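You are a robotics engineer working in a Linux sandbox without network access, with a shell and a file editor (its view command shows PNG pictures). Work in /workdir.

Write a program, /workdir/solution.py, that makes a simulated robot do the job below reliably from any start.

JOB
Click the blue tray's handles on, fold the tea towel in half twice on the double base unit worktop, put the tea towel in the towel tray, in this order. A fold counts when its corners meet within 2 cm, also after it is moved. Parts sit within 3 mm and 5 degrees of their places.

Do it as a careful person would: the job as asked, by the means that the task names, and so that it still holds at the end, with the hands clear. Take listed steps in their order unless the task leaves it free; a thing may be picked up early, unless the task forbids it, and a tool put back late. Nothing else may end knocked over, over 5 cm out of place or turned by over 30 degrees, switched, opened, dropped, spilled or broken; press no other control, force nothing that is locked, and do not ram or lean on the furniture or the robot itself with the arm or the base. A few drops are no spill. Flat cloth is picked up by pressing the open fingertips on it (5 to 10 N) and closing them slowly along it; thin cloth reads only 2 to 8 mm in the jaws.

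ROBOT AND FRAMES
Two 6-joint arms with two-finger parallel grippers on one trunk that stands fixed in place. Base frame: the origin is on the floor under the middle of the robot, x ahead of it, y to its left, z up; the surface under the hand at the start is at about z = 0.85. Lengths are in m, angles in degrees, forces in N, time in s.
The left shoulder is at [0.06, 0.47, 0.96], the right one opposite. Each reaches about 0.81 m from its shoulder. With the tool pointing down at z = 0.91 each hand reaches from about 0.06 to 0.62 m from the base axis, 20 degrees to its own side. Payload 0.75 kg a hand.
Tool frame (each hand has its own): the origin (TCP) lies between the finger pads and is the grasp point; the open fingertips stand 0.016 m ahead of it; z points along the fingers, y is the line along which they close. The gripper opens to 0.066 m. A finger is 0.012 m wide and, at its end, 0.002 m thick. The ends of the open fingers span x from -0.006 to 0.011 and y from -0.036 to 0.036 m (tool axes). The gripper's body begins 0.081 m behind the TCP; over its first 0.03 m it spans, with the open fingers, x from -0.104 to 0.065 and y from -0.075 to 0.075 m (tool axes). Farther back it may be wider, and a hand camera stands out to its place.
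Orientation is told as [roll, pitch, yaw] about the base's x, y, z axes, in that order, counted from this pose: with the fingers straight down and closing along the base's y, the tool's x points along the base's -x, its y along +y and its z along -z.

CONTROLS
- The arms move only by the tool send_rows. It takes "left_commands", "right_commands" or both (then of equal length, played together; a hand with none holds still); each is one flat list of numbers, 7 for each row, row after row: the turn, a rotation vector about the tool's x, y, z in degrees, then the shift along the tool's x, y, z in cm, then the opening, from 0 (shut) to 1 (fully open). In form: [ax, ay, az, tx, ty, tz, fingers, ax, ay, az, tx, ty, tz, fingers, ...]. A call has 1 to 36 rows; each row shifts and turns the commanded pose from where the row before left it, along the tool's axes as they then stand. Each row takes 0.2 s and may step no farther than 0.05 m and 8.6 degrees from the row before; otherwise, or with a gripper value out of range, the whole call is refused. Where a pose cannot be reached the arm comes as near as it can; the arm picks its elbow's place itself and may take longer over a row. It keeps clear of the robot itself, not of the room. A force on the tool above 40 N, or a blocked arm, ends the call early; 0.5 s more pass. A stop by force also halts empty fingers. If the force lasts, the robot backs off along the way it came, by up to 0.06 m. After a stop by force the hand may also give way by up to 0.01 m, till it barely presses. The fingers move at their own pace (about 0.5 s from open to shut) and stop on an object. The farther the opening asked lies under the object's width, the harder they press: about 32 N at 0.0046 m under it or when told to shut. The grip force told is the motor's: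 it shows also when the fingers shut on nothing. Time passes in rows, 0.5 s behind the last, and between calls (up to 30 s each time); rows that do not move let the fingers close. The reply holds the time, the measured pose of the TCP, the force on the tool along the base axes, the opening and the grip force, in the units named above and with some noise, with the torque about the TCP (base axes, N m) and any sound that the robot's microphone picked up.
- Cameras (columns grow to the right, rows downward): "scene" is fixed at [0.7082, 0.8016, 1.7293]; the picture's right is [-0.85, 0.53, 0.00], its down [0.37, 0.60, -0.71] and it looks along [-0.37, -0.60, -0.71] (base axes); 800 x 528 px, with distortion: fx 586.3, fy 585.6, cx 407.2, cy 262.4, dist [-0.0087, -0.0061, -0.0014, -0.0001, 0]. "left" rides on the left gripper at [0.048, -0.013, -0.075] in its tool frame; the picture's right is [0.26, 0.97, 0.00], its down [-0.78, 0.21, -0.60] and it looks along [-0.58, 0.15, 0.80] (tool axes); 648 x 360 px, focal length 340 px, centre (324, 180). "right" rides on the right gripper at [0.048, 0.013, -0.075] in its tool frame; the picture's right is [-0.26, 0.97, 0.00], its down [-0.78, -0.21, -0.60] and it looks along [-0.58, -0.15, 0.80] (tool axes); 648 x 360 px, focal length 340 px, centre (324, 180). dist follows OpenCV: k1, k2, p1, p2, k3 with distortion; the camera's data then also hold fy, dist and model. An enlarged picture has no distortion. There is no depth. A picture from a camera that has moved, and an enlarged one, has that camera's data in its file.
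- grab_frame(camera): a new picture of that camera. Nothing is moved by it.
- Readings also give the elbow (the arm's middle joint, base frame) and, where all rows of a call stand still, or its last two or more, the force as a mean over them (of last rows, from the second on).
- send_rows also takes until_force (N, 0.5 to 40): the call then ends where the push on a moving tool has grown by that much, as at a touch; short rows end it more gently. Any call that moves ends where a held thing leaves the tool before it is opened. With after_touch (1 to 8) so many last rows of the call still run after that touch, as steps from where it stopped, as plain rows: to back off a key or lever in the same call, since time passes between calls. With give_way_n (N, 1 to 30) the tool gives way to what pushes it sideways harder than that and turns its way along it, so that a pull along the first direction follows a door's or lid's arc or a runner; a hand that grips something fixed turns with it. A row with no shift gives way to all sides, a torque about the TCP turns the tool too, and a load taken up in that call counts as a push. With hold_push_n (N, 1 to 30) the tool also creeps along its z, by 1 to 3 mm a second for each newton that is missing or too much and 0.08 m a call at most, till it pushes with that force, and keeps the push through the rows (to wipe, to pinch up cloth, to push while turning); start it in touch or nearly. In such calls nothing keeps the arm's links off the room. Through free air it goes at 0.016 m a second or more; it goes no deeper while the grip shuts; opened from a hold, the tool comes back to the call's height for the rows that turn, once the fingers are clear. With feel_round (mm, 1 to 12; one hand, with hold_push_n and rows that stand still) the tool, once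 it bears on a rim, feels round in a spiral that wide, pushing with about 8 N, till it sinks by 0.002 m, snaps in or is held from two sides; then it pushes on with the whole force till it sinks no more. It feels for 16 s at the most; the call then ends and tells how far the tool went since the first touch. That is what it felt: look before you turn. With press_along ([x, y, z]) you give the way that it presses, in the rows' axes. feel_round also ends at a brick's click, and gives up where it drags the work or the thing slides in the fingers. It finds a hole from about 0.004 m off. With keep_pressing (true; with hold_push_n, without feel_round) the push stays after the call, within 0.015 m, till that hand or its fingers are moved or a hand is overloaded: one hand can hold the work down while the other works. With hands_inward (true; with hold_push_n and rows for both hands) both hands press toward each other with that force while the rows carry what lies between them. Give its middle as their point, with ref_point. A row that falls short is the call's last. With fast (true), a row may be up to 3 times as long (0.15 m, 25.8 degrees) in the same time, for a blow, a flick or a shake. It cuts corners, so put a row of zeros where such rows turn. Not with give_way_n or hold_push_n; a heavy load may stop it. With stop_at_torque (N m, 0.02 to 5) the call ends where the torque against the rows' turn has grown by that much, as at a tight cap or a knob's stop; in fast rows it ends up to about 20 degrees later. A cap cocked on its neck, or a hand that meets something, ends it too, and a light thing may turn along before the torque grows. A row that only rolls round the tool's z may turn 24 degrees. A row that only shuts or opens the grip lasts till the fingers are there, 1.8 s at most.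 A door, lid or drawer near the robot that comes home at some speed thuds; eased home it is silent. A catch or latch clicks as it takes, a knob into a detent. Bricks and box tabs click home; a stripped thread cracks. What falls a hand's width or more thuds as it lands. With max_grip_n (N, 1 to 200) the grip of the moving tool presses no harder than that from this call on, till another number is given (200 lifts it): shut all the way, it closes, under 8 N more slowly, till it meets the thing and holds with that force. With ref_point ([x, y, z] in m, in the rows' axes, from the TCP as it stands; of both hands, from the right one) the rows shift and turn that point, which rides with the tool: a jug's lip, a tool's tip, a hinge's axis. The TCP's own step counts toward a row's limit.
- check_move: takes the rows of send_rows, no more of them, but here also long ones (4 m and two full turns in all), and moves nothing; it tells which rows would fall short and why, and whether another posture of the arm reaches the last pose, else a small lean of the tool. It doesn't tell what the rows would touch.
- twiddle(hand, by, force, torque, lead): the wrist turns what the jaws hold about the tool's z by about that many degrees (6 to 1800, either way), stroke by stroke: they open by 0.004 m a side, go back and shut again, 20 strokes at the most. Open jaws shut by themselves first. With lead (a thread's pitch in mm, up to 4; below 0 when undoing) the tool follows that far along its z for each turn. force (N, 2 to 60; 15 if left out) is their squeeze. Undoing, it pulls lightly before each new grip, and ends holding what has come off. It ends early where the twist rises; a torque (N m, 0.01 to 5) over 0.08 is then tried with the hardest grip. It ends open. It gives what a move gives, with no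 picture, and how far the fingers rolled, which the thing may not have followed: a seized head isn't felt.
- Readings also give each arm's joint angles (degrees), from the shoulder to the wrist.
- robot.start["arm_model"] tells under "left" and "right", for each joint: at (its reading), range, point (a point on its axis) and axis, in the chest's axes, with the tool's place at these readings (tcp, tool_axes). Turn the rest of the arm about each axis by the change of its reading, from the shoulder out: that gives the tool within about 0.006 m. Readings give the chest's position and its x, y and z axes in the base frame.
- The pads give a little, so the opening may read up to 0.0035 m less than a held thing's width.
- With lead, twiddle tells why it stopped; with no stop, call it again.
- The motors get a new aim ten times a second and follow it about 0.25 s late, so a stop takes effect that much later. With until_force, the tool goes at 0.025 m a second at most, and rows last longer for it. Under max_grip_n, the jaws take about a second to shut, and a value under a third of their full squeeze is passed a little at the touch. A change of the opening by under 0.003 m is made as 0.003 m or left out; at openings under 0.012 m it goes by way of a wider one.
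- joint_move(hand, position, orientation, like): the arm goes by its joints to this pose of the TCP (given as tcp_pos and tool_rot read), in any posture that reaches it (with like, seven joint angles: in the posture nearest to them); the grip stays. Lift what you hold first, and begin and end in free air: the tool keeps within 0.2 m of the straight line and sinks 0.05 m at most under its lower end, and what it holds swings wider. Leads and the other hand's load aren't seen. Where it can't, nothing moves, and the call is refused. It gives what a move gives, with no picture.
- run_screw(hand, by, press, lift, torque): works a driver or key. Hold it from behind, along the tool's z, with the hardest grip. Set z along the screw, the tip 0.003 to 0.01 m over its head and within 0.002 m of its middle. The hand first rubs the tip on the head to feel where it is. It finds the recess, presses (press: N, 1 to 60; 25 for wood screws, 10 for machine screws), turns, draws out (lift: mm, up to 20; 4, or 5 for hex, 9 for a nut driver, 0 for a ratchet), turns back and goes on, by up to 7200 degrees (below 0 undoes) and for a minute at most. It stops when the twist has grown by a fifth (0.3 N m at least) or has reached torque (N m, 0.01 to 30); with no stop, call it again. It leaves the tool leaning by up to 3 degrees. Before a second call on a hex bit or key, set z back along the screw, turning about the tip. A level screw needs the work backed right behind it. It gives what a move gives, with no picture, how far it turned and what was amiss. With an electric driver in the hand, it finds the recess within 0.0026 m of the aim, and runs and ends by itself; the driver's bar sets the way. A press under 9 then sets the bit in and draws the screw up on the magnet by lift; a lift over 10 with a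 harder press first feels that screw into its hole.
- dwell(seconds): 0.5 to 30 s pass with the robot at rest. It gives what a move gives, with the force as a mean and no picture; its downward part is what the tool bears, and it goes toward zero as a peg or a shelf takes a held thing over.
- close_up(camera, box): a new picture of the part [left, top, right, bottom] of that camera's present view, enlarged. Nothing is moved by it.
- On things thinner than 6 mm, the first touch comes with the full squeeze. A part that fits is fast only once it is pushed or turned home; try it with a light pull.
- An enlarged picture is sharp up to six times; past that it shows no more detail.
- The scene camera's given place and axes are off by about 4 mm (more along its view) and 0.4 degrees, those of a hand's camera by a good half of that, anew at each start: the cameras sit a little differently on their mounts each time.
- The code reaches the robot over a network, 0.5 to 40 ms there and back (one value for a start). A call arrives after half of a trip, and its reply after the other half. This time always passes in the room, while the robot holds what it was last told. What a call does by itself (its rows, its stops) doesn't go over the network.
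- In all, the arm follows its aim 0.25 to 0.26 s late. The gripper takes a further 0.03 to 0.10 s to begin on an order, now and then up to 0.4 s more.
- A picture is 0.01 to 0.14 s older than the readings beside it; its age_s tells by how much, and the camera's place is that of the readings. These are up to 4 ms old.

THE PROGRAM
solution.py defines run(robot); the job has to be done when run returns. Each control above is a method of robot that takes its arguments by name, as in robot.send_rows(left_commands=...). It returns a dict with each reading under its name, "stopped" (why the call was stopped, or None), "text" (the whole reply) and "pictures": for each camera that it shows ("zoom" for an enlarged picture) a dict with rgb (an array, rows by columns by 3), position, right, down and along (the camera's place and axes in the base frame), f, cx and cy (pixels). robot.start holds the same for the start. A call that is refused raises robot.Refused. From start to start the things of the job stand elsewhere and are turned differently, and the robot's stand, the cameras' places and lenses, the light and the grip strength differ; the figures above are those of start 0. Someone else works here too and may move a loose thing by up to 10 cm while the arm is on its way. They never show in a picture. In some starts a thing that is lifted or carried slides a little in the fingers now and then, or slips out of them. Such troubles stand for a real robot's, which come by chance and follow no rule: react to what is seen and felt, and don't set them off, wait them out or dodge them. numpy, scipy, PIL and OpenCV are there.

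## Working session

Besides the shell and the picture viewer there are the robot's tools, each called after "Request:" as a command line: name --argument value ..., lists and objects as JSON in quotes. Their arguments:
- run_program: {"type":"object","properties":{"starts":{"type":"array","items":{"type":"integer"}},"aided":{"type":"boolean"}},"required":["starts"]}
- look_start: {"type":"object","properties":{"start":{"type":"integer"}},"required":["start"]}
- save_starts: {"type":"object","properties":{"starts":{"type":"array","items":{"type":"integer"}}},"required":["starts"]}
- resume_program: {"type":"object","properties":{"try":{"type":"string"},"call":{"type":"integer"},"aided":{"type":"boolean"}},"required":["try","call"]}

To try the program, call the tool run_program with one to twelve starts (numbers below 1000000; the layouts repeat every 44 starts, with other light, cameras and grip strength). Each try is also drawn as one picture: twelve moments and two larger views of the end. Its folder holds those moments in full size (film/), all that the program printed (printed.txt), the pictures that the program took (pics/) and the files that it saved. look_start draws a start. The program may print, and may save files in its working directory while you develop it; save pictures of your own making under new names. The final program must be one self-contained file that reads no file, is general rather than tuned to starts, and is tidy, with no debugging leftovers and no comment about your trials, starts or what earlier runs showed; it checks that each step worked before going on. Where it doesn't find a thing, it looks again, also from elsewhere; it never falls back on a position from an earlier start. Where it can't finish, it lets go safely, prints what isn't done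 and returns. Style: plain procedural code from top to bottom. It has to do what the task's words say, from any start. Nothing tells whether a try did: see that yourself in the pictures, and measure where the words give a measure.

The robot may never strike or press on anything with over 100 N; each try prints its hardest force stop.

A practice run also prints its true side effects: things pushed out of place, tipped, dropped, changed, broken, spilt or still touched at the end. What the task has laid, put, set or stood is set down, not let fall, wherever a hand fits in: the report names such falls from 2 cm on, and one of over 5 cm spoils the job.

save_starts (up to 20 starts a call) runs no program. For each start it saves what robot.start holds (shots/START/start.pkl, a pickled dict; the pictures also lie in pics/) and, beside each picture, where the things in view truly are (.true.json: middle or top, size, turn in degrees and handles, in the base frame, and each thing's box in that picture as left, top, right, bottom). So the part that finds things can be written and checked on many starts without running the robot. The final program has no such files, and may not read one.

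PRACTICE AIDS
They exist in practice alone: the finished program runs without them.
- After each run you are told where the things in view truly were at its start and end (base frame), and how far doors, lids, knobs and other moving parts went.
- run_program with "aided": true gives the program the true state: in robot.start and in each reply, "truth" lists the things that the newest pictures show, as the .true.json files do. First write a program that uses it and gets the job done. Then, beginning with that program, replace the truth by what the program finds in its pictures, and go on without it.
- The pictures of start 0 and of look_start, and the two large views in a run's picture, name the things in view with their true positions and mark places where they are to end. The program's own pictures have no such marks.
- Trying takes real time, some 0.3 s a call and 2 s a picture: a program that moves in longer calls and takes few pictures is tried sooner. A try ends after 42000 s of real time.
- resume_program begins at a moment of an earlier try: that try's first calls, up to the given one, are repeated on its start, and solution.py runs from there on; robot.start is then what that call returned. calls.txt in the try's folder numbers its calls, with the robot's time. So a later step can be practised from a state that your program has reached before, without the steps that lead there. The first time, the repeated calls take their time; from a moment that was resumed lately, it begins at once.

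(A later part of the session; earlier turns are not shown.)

View /workdir/v/m0.jpg

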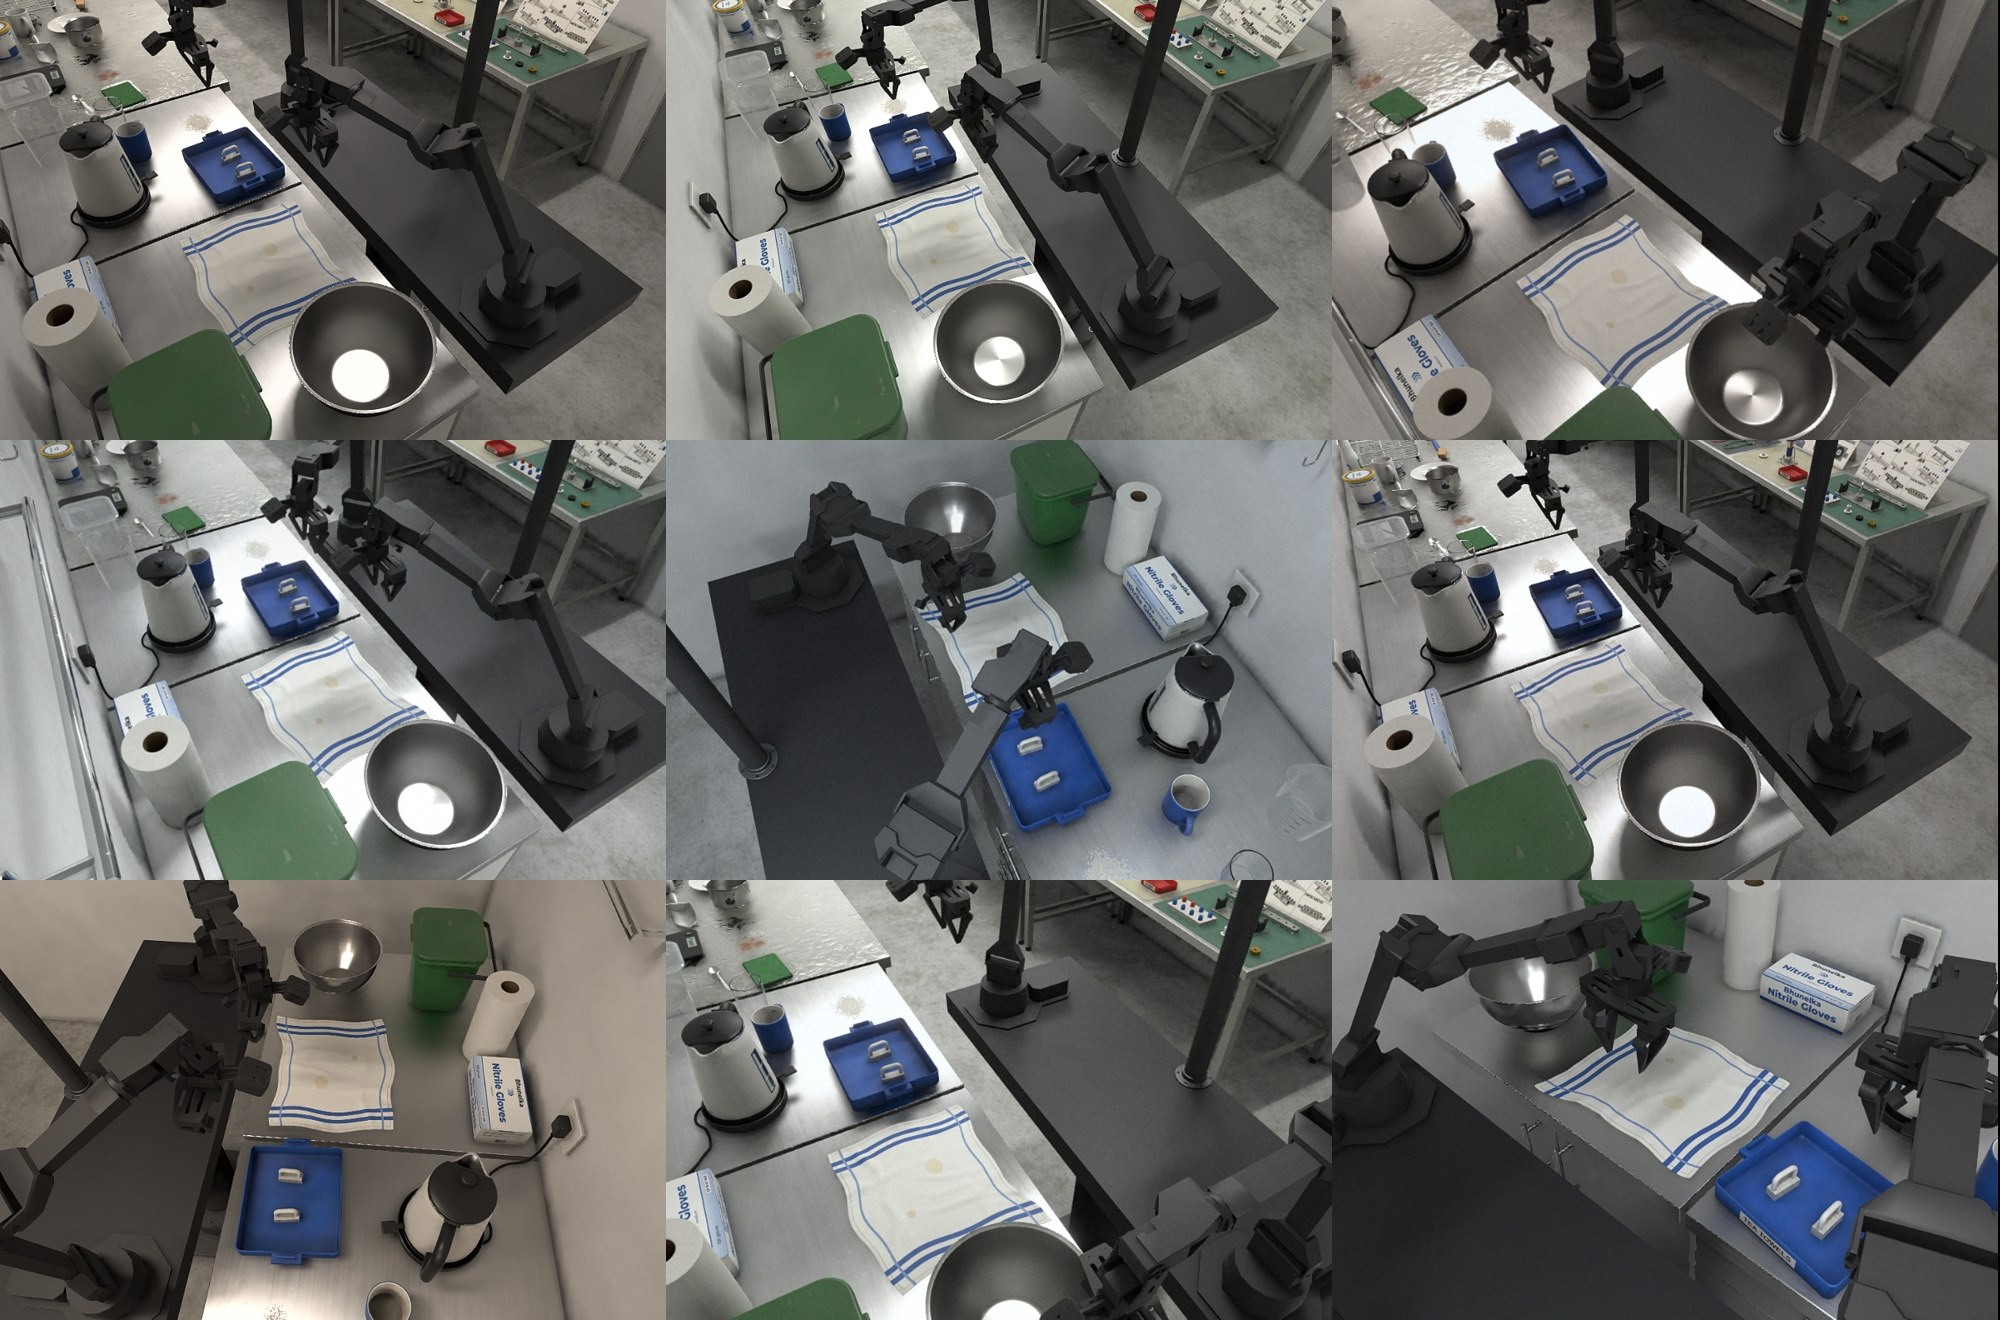

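```bash
cd /workdir; cat > summ.py <<'E'
import json,pickle,sys,numpy as np
for s in range(20,44):
    try: t=json.load(open(f'shots/{s}/pics/000_scene.true.json'))['things']
    except: continue
    d=pickle.load(open(f'shots/{s}/start.pkl','rb'))
    o=f"{s} cam {d['pictures']['scene']['position'].round(2)} L {np.round(d['left_tcp_pos'],2)} R {np.round(d['right_tcp_pos'],2)}"
    for x in t:
        if x['name'] in('towel tray',): o+=f" tray {x['centre'][:2]} {x['yaw']}"
        elif x['name']=='tray handle': o+=f" h {x['centre'][:2]} {x['yaw']}"
        elif x['name']=='tea towel': o+=f" tw {[c[:2] for c in x['own_corners']]}"
        elif 'worktop' in x['name']: o+=f" wt {x['top']}"
    print(o)
E
python3 summ.py
```

```text
20 cam [ 0.74 -0.55  1.82] L [0.29 0.01 1.06] R [ 0.28 -0.22  1.14] tray [0.388, -0.293] -95.0 h [0.383, -0.237] -99.0 h [0.375, -0.327] -91.0 tw [[0.301, 0.295], [0.304, -0.068], [0.605, -0.082], [0.602, 0.281]] wt [0.598, 0.235, 0.85]
21 cam [0.82 0.65 1.79] L [0.29 0.01 1.06] R [ 0.36 -0.46  1.09] tray [0.382, -0.345] -93.0 h [0.375, -0.289] -97.0 h [0.37, -0.379] -89.0 tw [[0.285, 0.24], [0.287, -0.123], [0.586, -0.138], [0.586, 0.225]] wt [0.598, 0.185, 0.85]
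22 cam [ 0.7  -1.11  1.85] L [0.39 0.47 1.03] R [ 0.28 -0.31  1.18] tray [0.398, -0.34] -90.0 h [0.388, -0.285] -94.0 h [0.388, -0.375] -86.0 tw [[0.313, 0.289], [0.313, -0.074], [0.613, -0.09], [0.613, 0.273]] wt [0.598, 0.235, 0.85]
23 cam [0.81 0.68 1.85] L [0.4  0.47 1.06] R [ 0.41 -0.32  1.07] tray [0.369, -0.27] 172.0 h [0.425, -0.267] 168.0 h [0.335, -0.255] 176.0 tw [[0.281, 0.285], [0.315, -0.076], [0.615, -0.065], [0.581, 0.297]] wt [0.598, 0.235, 0.85]
24 cam [ 0.47 -0.58  1.81] L [0.28 0.06 1.06] R [ 0.34 -0.32  1.12] tray [0.382, -0.271] -89.0 h [0.372, -0.216] -93.0 h [0.373, -0.306] -85.0 tw [[0.262, 0.289], [0.275, -0.074], [0.576, -0.079], [0.563, 0.284]] wt [0.598, 0.235, 0.85]
25 cam [ 0.6  -0.74  1.62] L [0.29 0.01 1.06] R [ 0.31 -0.28  1.16] tray [0.397, -0.262] -179.0 h [0.452, -0.251] 177.0 h [0.362, -0.253] -175.0 tw [[0.278, 0.273], [0.303, -0.09], [0.603, -0.086], [0.579, 0.277]] wt [0.598, 0.235, 0.85]
26 cam [ 0.5  -0.72  1.73] L [0.29 0.02 1.06] R [ 0.35 -0.32  1.07] tray [0.402, -0.327] -88.0 h [0.391, -0.272] -92.0 h [0.393, -0.362] -84.0 tw [[0.249, 0.208], [0.281, -0.154], [0.582, -0.143], [0.55, 0.219]] wt [0.598, 0.185, 0.85]
27 cam [-0.26 -0.39  1.55] L [0.39 0.47 1.06] R [ 0.42 -0.4   1.07] tray [0.437, -0.371] -84.0 h [0.421, -0.317] -88.0 h [0.431, -0.407] -80.0 tw [[0.299, 0.218], [0.342, -0.142], [0.642, -0.124], [0.6, 0.237]] wt [0.648, 0.185, 0.85]
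28 cam [ 0.81 -0.73  1.6 ] L [0.28 0.06 1.06] R [ 0.37 -0.32  1.06] tray [0.382, -0.298] -90.0 h [0.373, -0.243] -94.0 h [0.372, -0.333] -86.0 tw [[0.314, 0.285], [0.343, -0.077], [0.643, -0.07], [0.615, 0.292]] wt [0.598, 0.235, 0.85]
29 cam [-0.13 -0.33  1.79] L [0.39 0.47 1.03] R [ 0.28 -0.41  1.16] tray [0.378, -0.387] -92.0 h [0.37, -0.332] -96.0 h [0.367, -0.422] -88.0 tw [[0.273, 0.189], [0.294, -0.174], [0.595, -0.173], [0.574, 0.19]] wt [0.598, 0.135, 0.85]
30 cam [0.67 0.77 1.77] L [0.29 0.03 1.06] R [ 0.33 -0.26  1.06] tray [0.382, -0.266] -92.0 h [0.375, -0.211] -96.0 h [0.371, -0.301] -88.0 tw [[0.259, 0.29], [0.278, -0.073], [0.578, -0.074], [0.561, 0.289]] wt [0.598, 0.235, 0.85]
31 cam [-0.33 -0.33  1.54] L [0.39 0.47 1.03] R [ 0.32 -0.39  1.16] tray [0.385, -0.328] -90.0 h [0.375, -0.273] -94.0 h [0.375, -0.363] -86.0 tw [[0.279, 0.215], [0.334, -0.144], [0.634, -0.115], [0.579, 0.244]] wt [0.598, 0.185, 0.85]
32 cam [ 0.68 -0.88  1.56] L [0.29 0.01 1.06] R [ 0.31 -0.35  1.17] tray [0.472, -0.364] -89.0 h [0.461, -0.309] -93.0 h [0.462, -0.399] -85.0 tw [[0.352, 0.172], [0.369, -0.191], [0.67, -0.192], [0.653, 0.171]] wt [0.648, 0.135, 0.85]
33 cam [ 0.61 -0.82  2.16] L [0.39 0.47 1.03] R [ 0.27 -0.32  1.17] tray [0.447, -0.378] -93.0 h [0.44, -0.322] -97.0 h [0.435, -0.412] -89.0 tw [[0.39, 0.173], [0.422, -0.189], [0.723, -0.178], [0.691, 0.184]] wt [0.648, 0.135, 0.85]
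34 cam [0.51 0.73 1.83] L [0.28 0.05 1.06] R [ 0.34 -0.24  1.06] tray [0.388, -0.286] -88.0 h [0.375, -0.232] -92.0 h [0.379, -0.322] -84.0 tw [[0.312, 0.274], [0.351, -0.087], [0.651, -0.072], [0.613, 0.29]] wt [0.598, 0.235, 0.85]
35 cam [ 0.71 -1.05  1.76] L [0.29 0.04 1.06] R [ 0.38 -0.27  1.06] tray [0.434, -0.261] 0.0 h [0.379, -0.271] -4.0 h [0.469, -0.271] 4.0 tw [[0.302, 0.261], [0.329, -0.102], [0.629, -0.095], [0.603, 0.267]] wt [0.598, 0.235, 0.85]
36 cam [ 0.52 -0.8   1.59] L [0.29 0.01 1.06] R [ 0.32 -0.27  1.15] tray [0.403, -0.295] -92.0 h [0.394, -0.239] -96.0 h [0.392, -0.329] -88.0 tw [[0.318, 0.267], [0.349, -0.095], [0.649, -0.086], [0.619, 0.276]] wt [0.598, 0.235, 0.85]
37 cam [0.76 0.77 1.74] L [0.29 0.04 1.06] R [ 0.39 -0.29  1.06] tray [0.376, -0.268] -89.0 h [0.365, -0.213] -93.0 h [0.367, -0.303] -85.0 tw [[0.315, 0.294], [0.3, -0.069], [0.599, -0.097], [0.615, 0.266]] wt [0.598, 0.235, 0.85]
38 cam [ 0.42 -0.81  1.56] L [0.29 0.01 1.06] R [ 0.29 -0.21  1.13] tray [0.381, -0.295] -91.0 h [0.372, -0.239] -95.0 h [0.37, -0.329] -87.0 tw [[0.255, 0.267], [0.302, -0.093], [0.602, -0.071], [0.556, 0.29]] wt [0.598, 0.235, 0.85]
39 cam [ 0.76 -0.68  1.73] L [0.4  0.47 1.12] R [ 0.32 -0.27  1.13] tray [0.422, -0.287] 171.0 h [0.478, -0.286] 167.0 h [0.389, -0.272] 175.0 tw [[0.278, 0.223], [0.303, -0.14], [0.603, -0.136], [0.579, 0.227]] wt [0.598, 0.185, 0.85]
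```

View /workdir/v/m1.jpg

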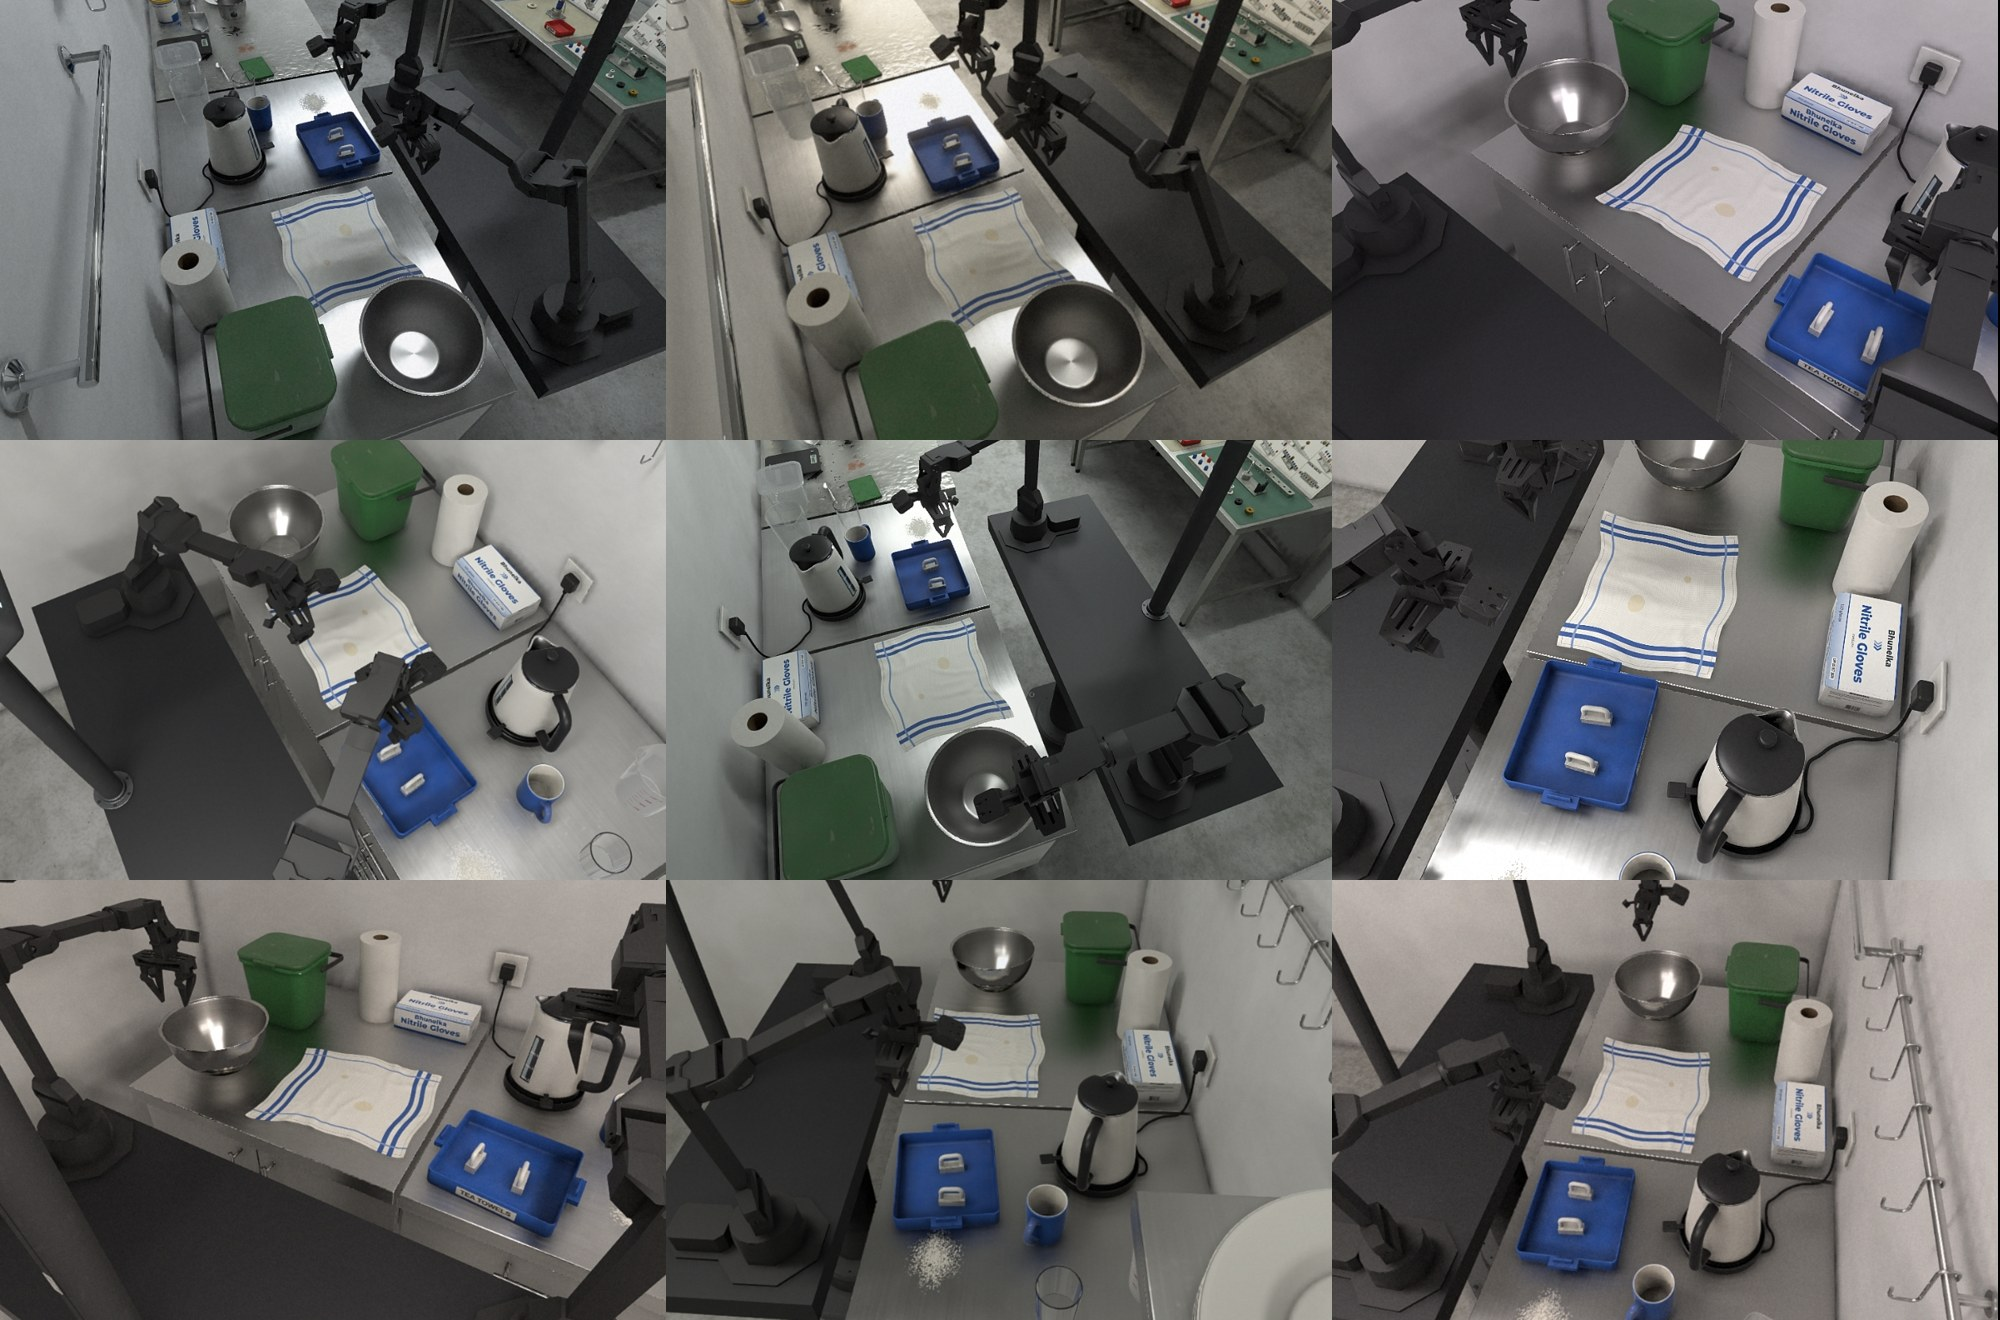

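Request:
save_starts --starts '[40,41,42,43]'

```text
shots/40: start.pkl, pics/000_scene.true.json, pics/000_right.true.json, pics/000_left.true.json
shots/41: start.pkl, pics/000_scene.true.json, pics/000_right.true.json, pics/000_left.true.json
shots/42: start.pkl, pics/000_scene.true.json, pics/000_right.true.json, pics/000_left.true.json
shots/43: start.pkl, pics/000_scene.true.json, pics/000_right.true.json, pics/000_left.true.json
```

```bash
cd /workdir; python3 summ.py | tail -4; cat > solution.py <<'E'
import numpy as np
from scipy.spatial.transform import Rotation as Rot
R0=np.diag([-1.,1,-1])
def rot(rpy): return Rot.from_euler('xyz',rpy,degrees=True).as_matrix()@R0
def run(robot):
    st=robot.start
    print(st.keys())
    cmd={h:(np.array(st[h+'_tcp_pos']),rot(st[h+'_tool_rot'])) for h in('left','right')}
    def rows(h,p,R,g,step=0.04,astep=7):
        p0,Rr=cmd[h]
        rv=Rot.from_matrix(Rr.T@R).as_rotvec()
        n=int(max(1,np.ceil(np.linalg.norm(p-p0)/step),np.ceil(np.degrees(np.linalg.norm(rv))/astep)))
        out=[];Rc=Rr
        for i in range(n):
            d=Rc.T@(p-p0)/n*100
            out+=list(np.degrees(rv/n))+list(d)+[g]
            Rc=Rc@Rot.from_rotvec(rv/n).as_matrix()
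        cmd[h]=(np.array(p),R)
        return [float(x) for x in out]
    def move(h,p,rpy,g=1):
        r=robot.send_rows(**{h+'_commands':rows(h,np.array(p,float),rot(rpy),g)})
        print(h,'cmd',np.round(p,4),rpy,'got',r[h+'_tcp_pos'],r[h+'_tool_rot'],r[h+'_contact_force'],r['stopped'],r['time'],list(r.get('pictures',{})))
        return r
    tr=[t for t in st['truth'] if t['name']=='towel tray'][0] if isinstance(st['truth'],list) else None
    print(st['truth'])
    c=np.array(tr['centre'])
    r=move('left',[0.3,0.3,1.15],[0,0,0])
    print(r['text'])
    print(r.keys())
    r=move('right',[c[0]-0.10,c[1],1.05],[0,0,0])
    for i in range(3): move('right',[c[0]-0.10,c[1],1.05],[0,0,0])
    robot.grab_frame(camera='right')
    move('right',[c[0]-0.02,c[1],1.02],[0,25,0])
    robot.grab_frame(camera='right')
    move('right',[c[0]-0.02,c[1]+0.11,0.95],[0,15,0])
    robot.grab_frame(camera='right')
    robot.close_up(camera='right',box=[162,0,486,180])
    move('right',[c[0]-0.02,c[1]+0.055,0.95],[0,15,0])
    robot.grab_frame(camera='right')
    robot.close_up(camera='right',box=[162,0,486,180])
    move('right',[c[0],c[1]+0.04,0.95],[0,0,90])
    robot.grab_frame(camera='right')
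    robot.close_up(camera='right',box=[162,0,486,180])
    move('right',[c[0],c[1]-0.05,0.95],[0,0,90])
    robot.grab_frame(camera='right')
    r=robot.close_up(camera='right',box=[162,0,486,180])
    print({k:(v.shape if k=='rgb' else v) for k,v in r['pictures']['zoom'].items()})
    move('right',[0.25,-0.5,1.1],[0,0,0])
    r=robot.grab_frame(camera='scene')
    r=robot.close_up(camera='scene',box=[210,145,350,250])
    print({k:(v.shape if k=='rgb' else v) for k,v in r['pictures']['zoom'].items()})
    print(r['text'])
E
```

```text
40 cam [ 0.83 -0.61  1.85] L [0.4  0.47 1.11] R [ 0.3  -0.42  1.12] tray [0.429, -0.411] -89.0 h [0.418, -0.356] -93.0 h [0.42, -0.446] -85.0 tw [[0.362, 0.192], [0.371, -0.171], [0.672, -0.18], [0.662, 0.183]] wt [0.648, 0.135, 0.85]
41 cam [ 0.67 -0.84  1.63] L [0.29 0.01 1.06] R [ 0.39 -0.45  1.11] tray [0.429, -0.327] 82.0 h [0.431, -0.383] 78.0 h [0.444, -0.294] 86.0 tw [[0.355, 0.275], [0.37, -0.088], [0.67, -0.093], [0.656, 0.27]] wt [0.648, 0.235, 0.85]
42 cam [ 0.56 -1.1   1.86] L [0.29 0.   1.06] R [ 0.3  -0.29  1.09] tray [0.388, -0.36] -92.0 h [0.379, -0.305] -96.0 h [0.377, -0.395] -88.0 tw [[0.303, 0.231], [0.338, -0.131], [0.638, -0.118], [0.604, 0.244]] wt [0.598, 0.185, 0.85]
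43 cam [0.84 0.61 1.84] L [0.4  0.47 1.12] R [ 0.31 -0.28  1.13] tray [0.434, -0.355] -92.0 h [0.426, -0.3] -96.0 h [0.423, -0.39] -88.0 tw [[0.344, 0.232], [0.383, -0.129], [0.683, -0.113], [0.644, 0.248]] wt [0.648, 0.185, 0.85]
```

Request:
run_program --starts '[0]' --aided true

```text
start 0: the program ran to its end; ended at 17 s after 23 calls; force stops 0; side effects: none; picture: runs/004_start0/film.png
truly, at the start (base frame, m): towel tray middle [0.385, -0.274, 0.876], turned -87.0 degrees; tray handle middle [0.372, -0.219, 0.877], turned -91.0 degrees; tray handle middle [0.377, -0.309, 0.877], turned -83.0 degrees; tea towel middle [0.467, 0.098, 0.851], its own corners [[0.305, 0.292, 0.855], [0.31, -0.071, 0.854], [0.611, -0.084, 0.852], [0.606, 0.28, 0.851]], 100% lying open; double base unit worktop top [0.598, 0.235, 0.85], turned -90.0 degrees; cloth tray top [0.385, -0.274, 0.854], turned -87.0 degrees; kettle switch middle [0.6, -0.319, 0.888], turned to 0.0 degrees (shut 0.0, open 14.0); mug middle [0.59, -0.49, 0.897], turned -120.0 degrees; kettle lid middle [0.709, -0.303, 1.065], turned to -0.0 degrees (shut 0.0, open 82.0); electric kettle middle [0.699, -0.33, 0.964], turned -110.0 degrees; kettle base middle [0.71, -0.3, 0.861], turned -110.0 degrees; tumbler middle [0.62, -0.65, 0.896], turned -90.0 degrees
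truly, at the end (base frame, m): towel tray middle [0.385, -0.274, 0.876], turned -87.0 degrees; tray handle middle [0.372, -0.219, 0.877], turned -91.0 degrees; tray handle middle [0.377, -0.309, 0.877], turned -83.0 degrees; tea towel middle [0.467, 0.098, 0.851], its own corners [[0.305, 0.292, 0.855], [0.31, -0.071, 0.854], [0.611, -0.084, 0.852], [0.606, 0.28, 0.851]], 100% lying open; double base unit worktop top [0.598, 0.235, 0.85], turned -90.0 degrees; cloth tray top [0.385, -0.274, 0.854], turned -87.0 degrees; steel mixing bowl middle [0.43, 0.44, 0.912], turned -90.0 degrees; mug middle [0.59, -0.49, 0.897], turned -120.0 degrees; kettle switch middle [0.6, -0.319, 0.888], turned to 0.0 degrees (shut 0.0, open 14.0)
truly, parts that move: kettle switch turns from 0 (shut) to 14 (open) degrees: 0 at the start, 0 to 0 on the way, 0 at the end; kettle lid turns from 0 (shut) to 82 (open) degrees: -0 at the start, -0 to -0 on the way, -0 at the end; top drawer slides from 0 (shut) to 565 (open) mm: 0 at the start, 0 to 0 on the way, 0 at the end
dth: 0.0661
right_grip_force: 0.1
right_joint angles: [16.2, -0.7, 0.0, 84.3, 0.1, 97.4, 16.1]
right_elbow: [0.1142, -0.4539, 1.2612]
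left joints allow a turn about the tool's z of: [210.0, -140.0]
chest position: [-0.0, 0.0, 0.9599]
chest axes: [[1.0, 0.0, 0.0], [0.0, 1.0, 0.0], [0.0, 0.0, 1.0]]
dict_keys(['stopped', 'text', 'time', 'left_tcp_pos', 'left_tool_rot', 'left_contact_force', 'left_ft_torque', 'left_grip_width', 'left_grip_force', 'left_joint angles', 'left_elbow', 'right_tcp_pos', 'right_tool_rot', 'right_contact_force', 'right_ft_torque', 'right_grip_width', 'right_grip_force', 'right_joint angles', 'right_elbow', "left joints allow a turn about the tool's z of", 'chest position', 'chest axes', 'truth', 'pictures'])
right cmd [ 0.285 -0.274  1.05 ] [0, 0, 0] got [0.2881, -0.272, 1.0479] [-0.4, 0.0, 0.2] [3.8, 2.9, 1.7] None 3.5 []
right cmd [ 0.285 -0.274  1.05 ] [0, 0, 0] got [0.2881, -0.2723, 1.0474] [-0.4, -0.2, 0.1] [3.7, 2.9, 1.5] None 4.2 []
right cmd [ 0.285 -0.274  1.05 ] [0, 0, 0] got [0.288, -0.2724, 1.0474] [-0.4, -0.1, 0.1] [4.4, 2.3, 2.9] None 5.0 []
right cmd [ 0.285 -0.274  1.05 ] [0, 0, 0] got [0.2879, -0.2723, 1.0471] [-0.4, -0.1, 0.1] [4.0, 3.6, 1.6] None 5.8 []
right cmd [ 0.365 -0.274  1.02 ] [0, 25, 0] got [0.3667, -0.275, 1.0201] [-0.4, 24.5, -0.5] [-5.0, -2.4, -1.7] None 7.1 []
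right cmd [ 0.365 -0.164  0.95 ] [0, 15, 0] got [0.3644, -0.1652, 0.9529] [-0.4, 15.1, 0.0] [-4.0, -4.3, -0.6] None 8.5 []
right cmd [ 0.365 -0.219  0.95 ] [0, 15, 0] got [0.3677, -0.2172, 0.9447] [-0.8, 15.5, -0.6] [4.8, 4.6, -0.5] None 9.6 []
right cmd [ 0.385 -0.234  0.95 ] [0, 0, 90] got [0.3868, -0.2332, 0.9452] [0.3, 0.8, 89.7] [5.5, 4.6, 0.3] None 12.8 []
right cmd [ 0.385 -0.324  0.95 ] [0, 0, 90] got [0.3873, -0.3215, 0.9482] [0.2, 0.4, 89.6] [4.6, 2.7, -0.3] None 14.1 []
{'position': array([ 0.3739, -0.3677,  1.0229]), 'right': array([-0.9647,  0.2632,  0.0037]), 'down': array([0.2148, 0.7791, 0.589 ]), 'along': array([ 0.1522,  0.5689, -0.8081]), 'f': 679.5, 'cx': 324.0, 'cy': 360.0, 'age_s': 0.048, 'rgb': (360, 648, 3)}
right cmd [ 0.25 -0.5   1.1 ] [0, 0, 0] got [0.2515, -0.5008, 1.0932] [0.7, 0.3, 0.7] [-0.1, -0.1, -1.8] None 17.3 []
{'position': array([0.7082, 0.8016, 1.7293]), 'right': array([-0.8494,  0.5277,  0.    ]), 'down': array([ 0.3728,  0.6001, -0.7078]), 'along': array([-0.3735, -0.6012, -0.7065]), 'f': 2925.7, 'cx': 1035.1, 'cy': 586.1, 'age_s': 0.041, 'rgb': (525, 800, 3)}
4.99 times; it has an f, cx and cy of its own
```

```bash
cd /workdir; ls -R runs | head -60; cat runs/004_start0/calls.txt; head -c 1500 runs/004_start0/printed.txt
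```

```text
runs:
004_start0

runs/004_start0:
calls.txt
film
film.png
pics
printed.txt
solution.py

runs/004_start0/film:
00_0s.png
01_0s.png
02_6s.png
03_6s.png
04_6s.png
05_13s.png
06_13s.png
07_17s.png
08_17s.png
09_17s.png
10_17s.png
11_17s.png

runs/004_start0/pics:
000_left.json
000_left.png
000_right.json
000_right.png
000_scene.json
000_scene.png
007_right.json
007_right.png
009_right.json
009_right.png
011_right.json
011_right.png
012_zoom.json
012_zoom.png
014_right.json
014_right.png
015_zoom.json
015_zoom.png
018_right.json
018_right.png
019_zoom.json
019_zoom.png
021_right.json
021_right.png
022_zoom.json
022_zoom.png
024_scene.json
024_scene.png
025_zoom.json
025_zoom.png
1 2.1 s send_rows
2 3.5 s send_rows
3 4.2 s send_rows
4 5.0 s send_rows
5 5.8 s send_rows
6 5.8 s grab_frame
7 7.1 s send_rows
8 7.2 s grab_frame
9 8.5 s send_rows
10 8.6 s grab_frame
11 8.6 s close_up
12 9.6 s send_rows
13 9.6 s grab_frame
14 9.7 s close_up
15 12.8 s send_rows
16 12.9 s grab_frame
17 12.9 s close_up
18 14.1 s send_rows
19 14.1 s grab_frame
20 14.2 s close_up
21 17.3 s send_rows
22 17.4 s grab_frame
23 17.4 s close_up
dict_keys(['stopped', 'text', 'time', 'left_tcp_pos', 'left_tool_rot', 'left_contact_force', 'left_ft_torque', 'left_grip_width', 'left_grip_force', 'left_joint angles', 'left_elbow', 'right_tcp_pos', 'right_tool_rot', 'right_contact_force', 'right_ft_torque', 'right_grip_width', 'right_grip_force', 'right_joint angles', 'right_elbow', 'chest position', 'chest axes', 'truth', 'pictures', 'arm_model'])
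[{'name': 'towel tray', 'centre': [0.385, -0.274, 0.876], 'size': [0.276, 0.21, 0.052], 'yaw': -87.0, 'tilt': 0, 'foot_top_z': [0.85, 0.902]}, {'name': 'tray handle', 'centre': [0.372, -0.219, 0.877], 'size': [0.02, 0.053, 0.047], 'yaw': -91.0, 'tilt': 0, 'foot_top_z': [0.854, 0.9]}, {'name': 'tray handle', 'centre': [0.377, -0.309, 0.877], 'size': [0.02, 0.053, 0.047], 'yaw': -83.0, 'tilt': 0, 'foot_top_z': [0.854, 0.9]}, {'name': 'tea towel', 'centre': [0.467, 0.098, 0.851], 'corners': [[0.611, -0.084, 0.852], [0.606, 0.28, 0.851], [0.305, 0.292, 0.855], [0.31, -0.071, 0.854]], 'top_z': 0.856, 'own_corners': [[0.305, 0.292, 0.855], [0.31, -0.071, 0.854], [0.611, -0.084, 0.852], [0.606, 0.28, 0.851]], 'lies_open': 1.0}, {'name': 'double base unit worktop', 'top': [0.598, 0.235, 0.85], 'size': [0.692, 0.68], 'yaw': -90.0}, {'name': 'cloth tray', 'top': [0.385, -0.274, 0.854], 'size': [0.23, 0.204], 'yaw': -87.0}, {'name': 'kettle switch', 'centre': [0.6, -0.319, 0.888], 'handles': [[0.595, -0.32, 0.892]], 'moves': 'turns', 'axis': [0.17, -0.99, 0.0], 'pivot': [0.639, -0.312, 0.8
```

View /workdir/runs/004_start0/film.png

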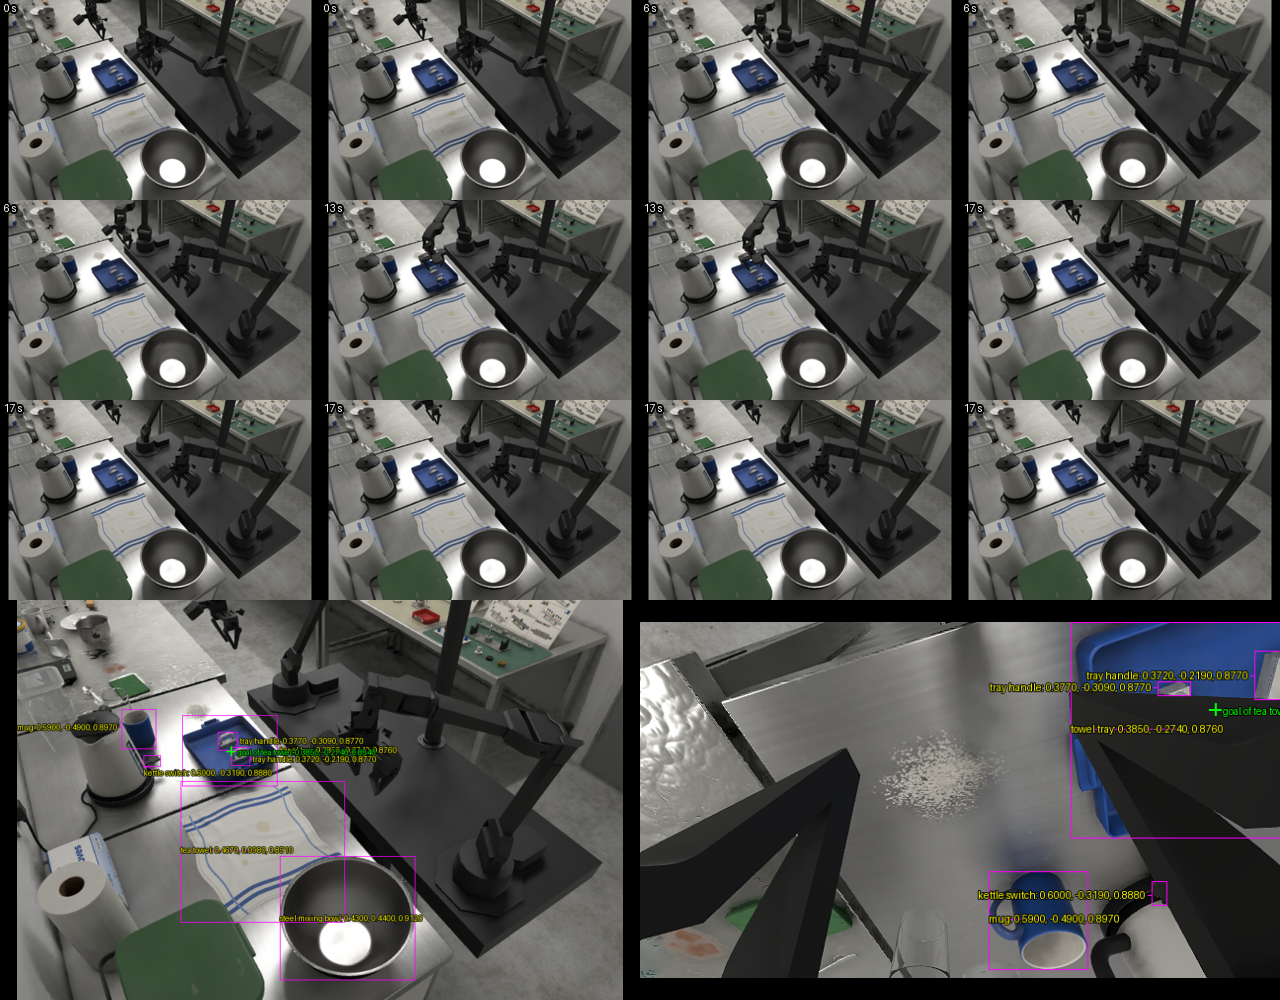

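```bash
cd /workdir; cat > mont.py <<'E'
import sys
from PIL import Image, ImageDraw
def mont(files,out,cols=3,w=648):
    ims=[Image.open(f).convert('RGB') for f in files]
    ims=[im.resize((w,int(im.height*w/im.width)),Image.LANCZOS) for im in ims]
    h=max(i.height for i in ims)
    M=Image.new('RGB',(cols*w,h*((len(ims)+cols-1)//cols)))
    for i,im in enumerate(ims):
        ImageDraw.Draw(im).text((3,3),'/'.join(files[i].split('/')[-3:]),fill=(255,255,0))
        M.paste(im,((i%cols)*w,(i//cols)*h))
    M.save(out,quality=90)
if __name__=='__main__':
    mont(sys.argv[4:],sys.argv[1],int(sys.argv[2]),int(sys.argv[3]))
E
cd runs/004_start0/pics; python3 ../../../mont.py /workdir/v/a.jpg 3 648 007_right.png 009_right.png 011_right.png 012_zoom.png 014_right.png 015_zoom.png 018_right.png 019_zoom.png 021_right.png 022_zoom.png 025_zoom.png
```

```text
(no output)
```

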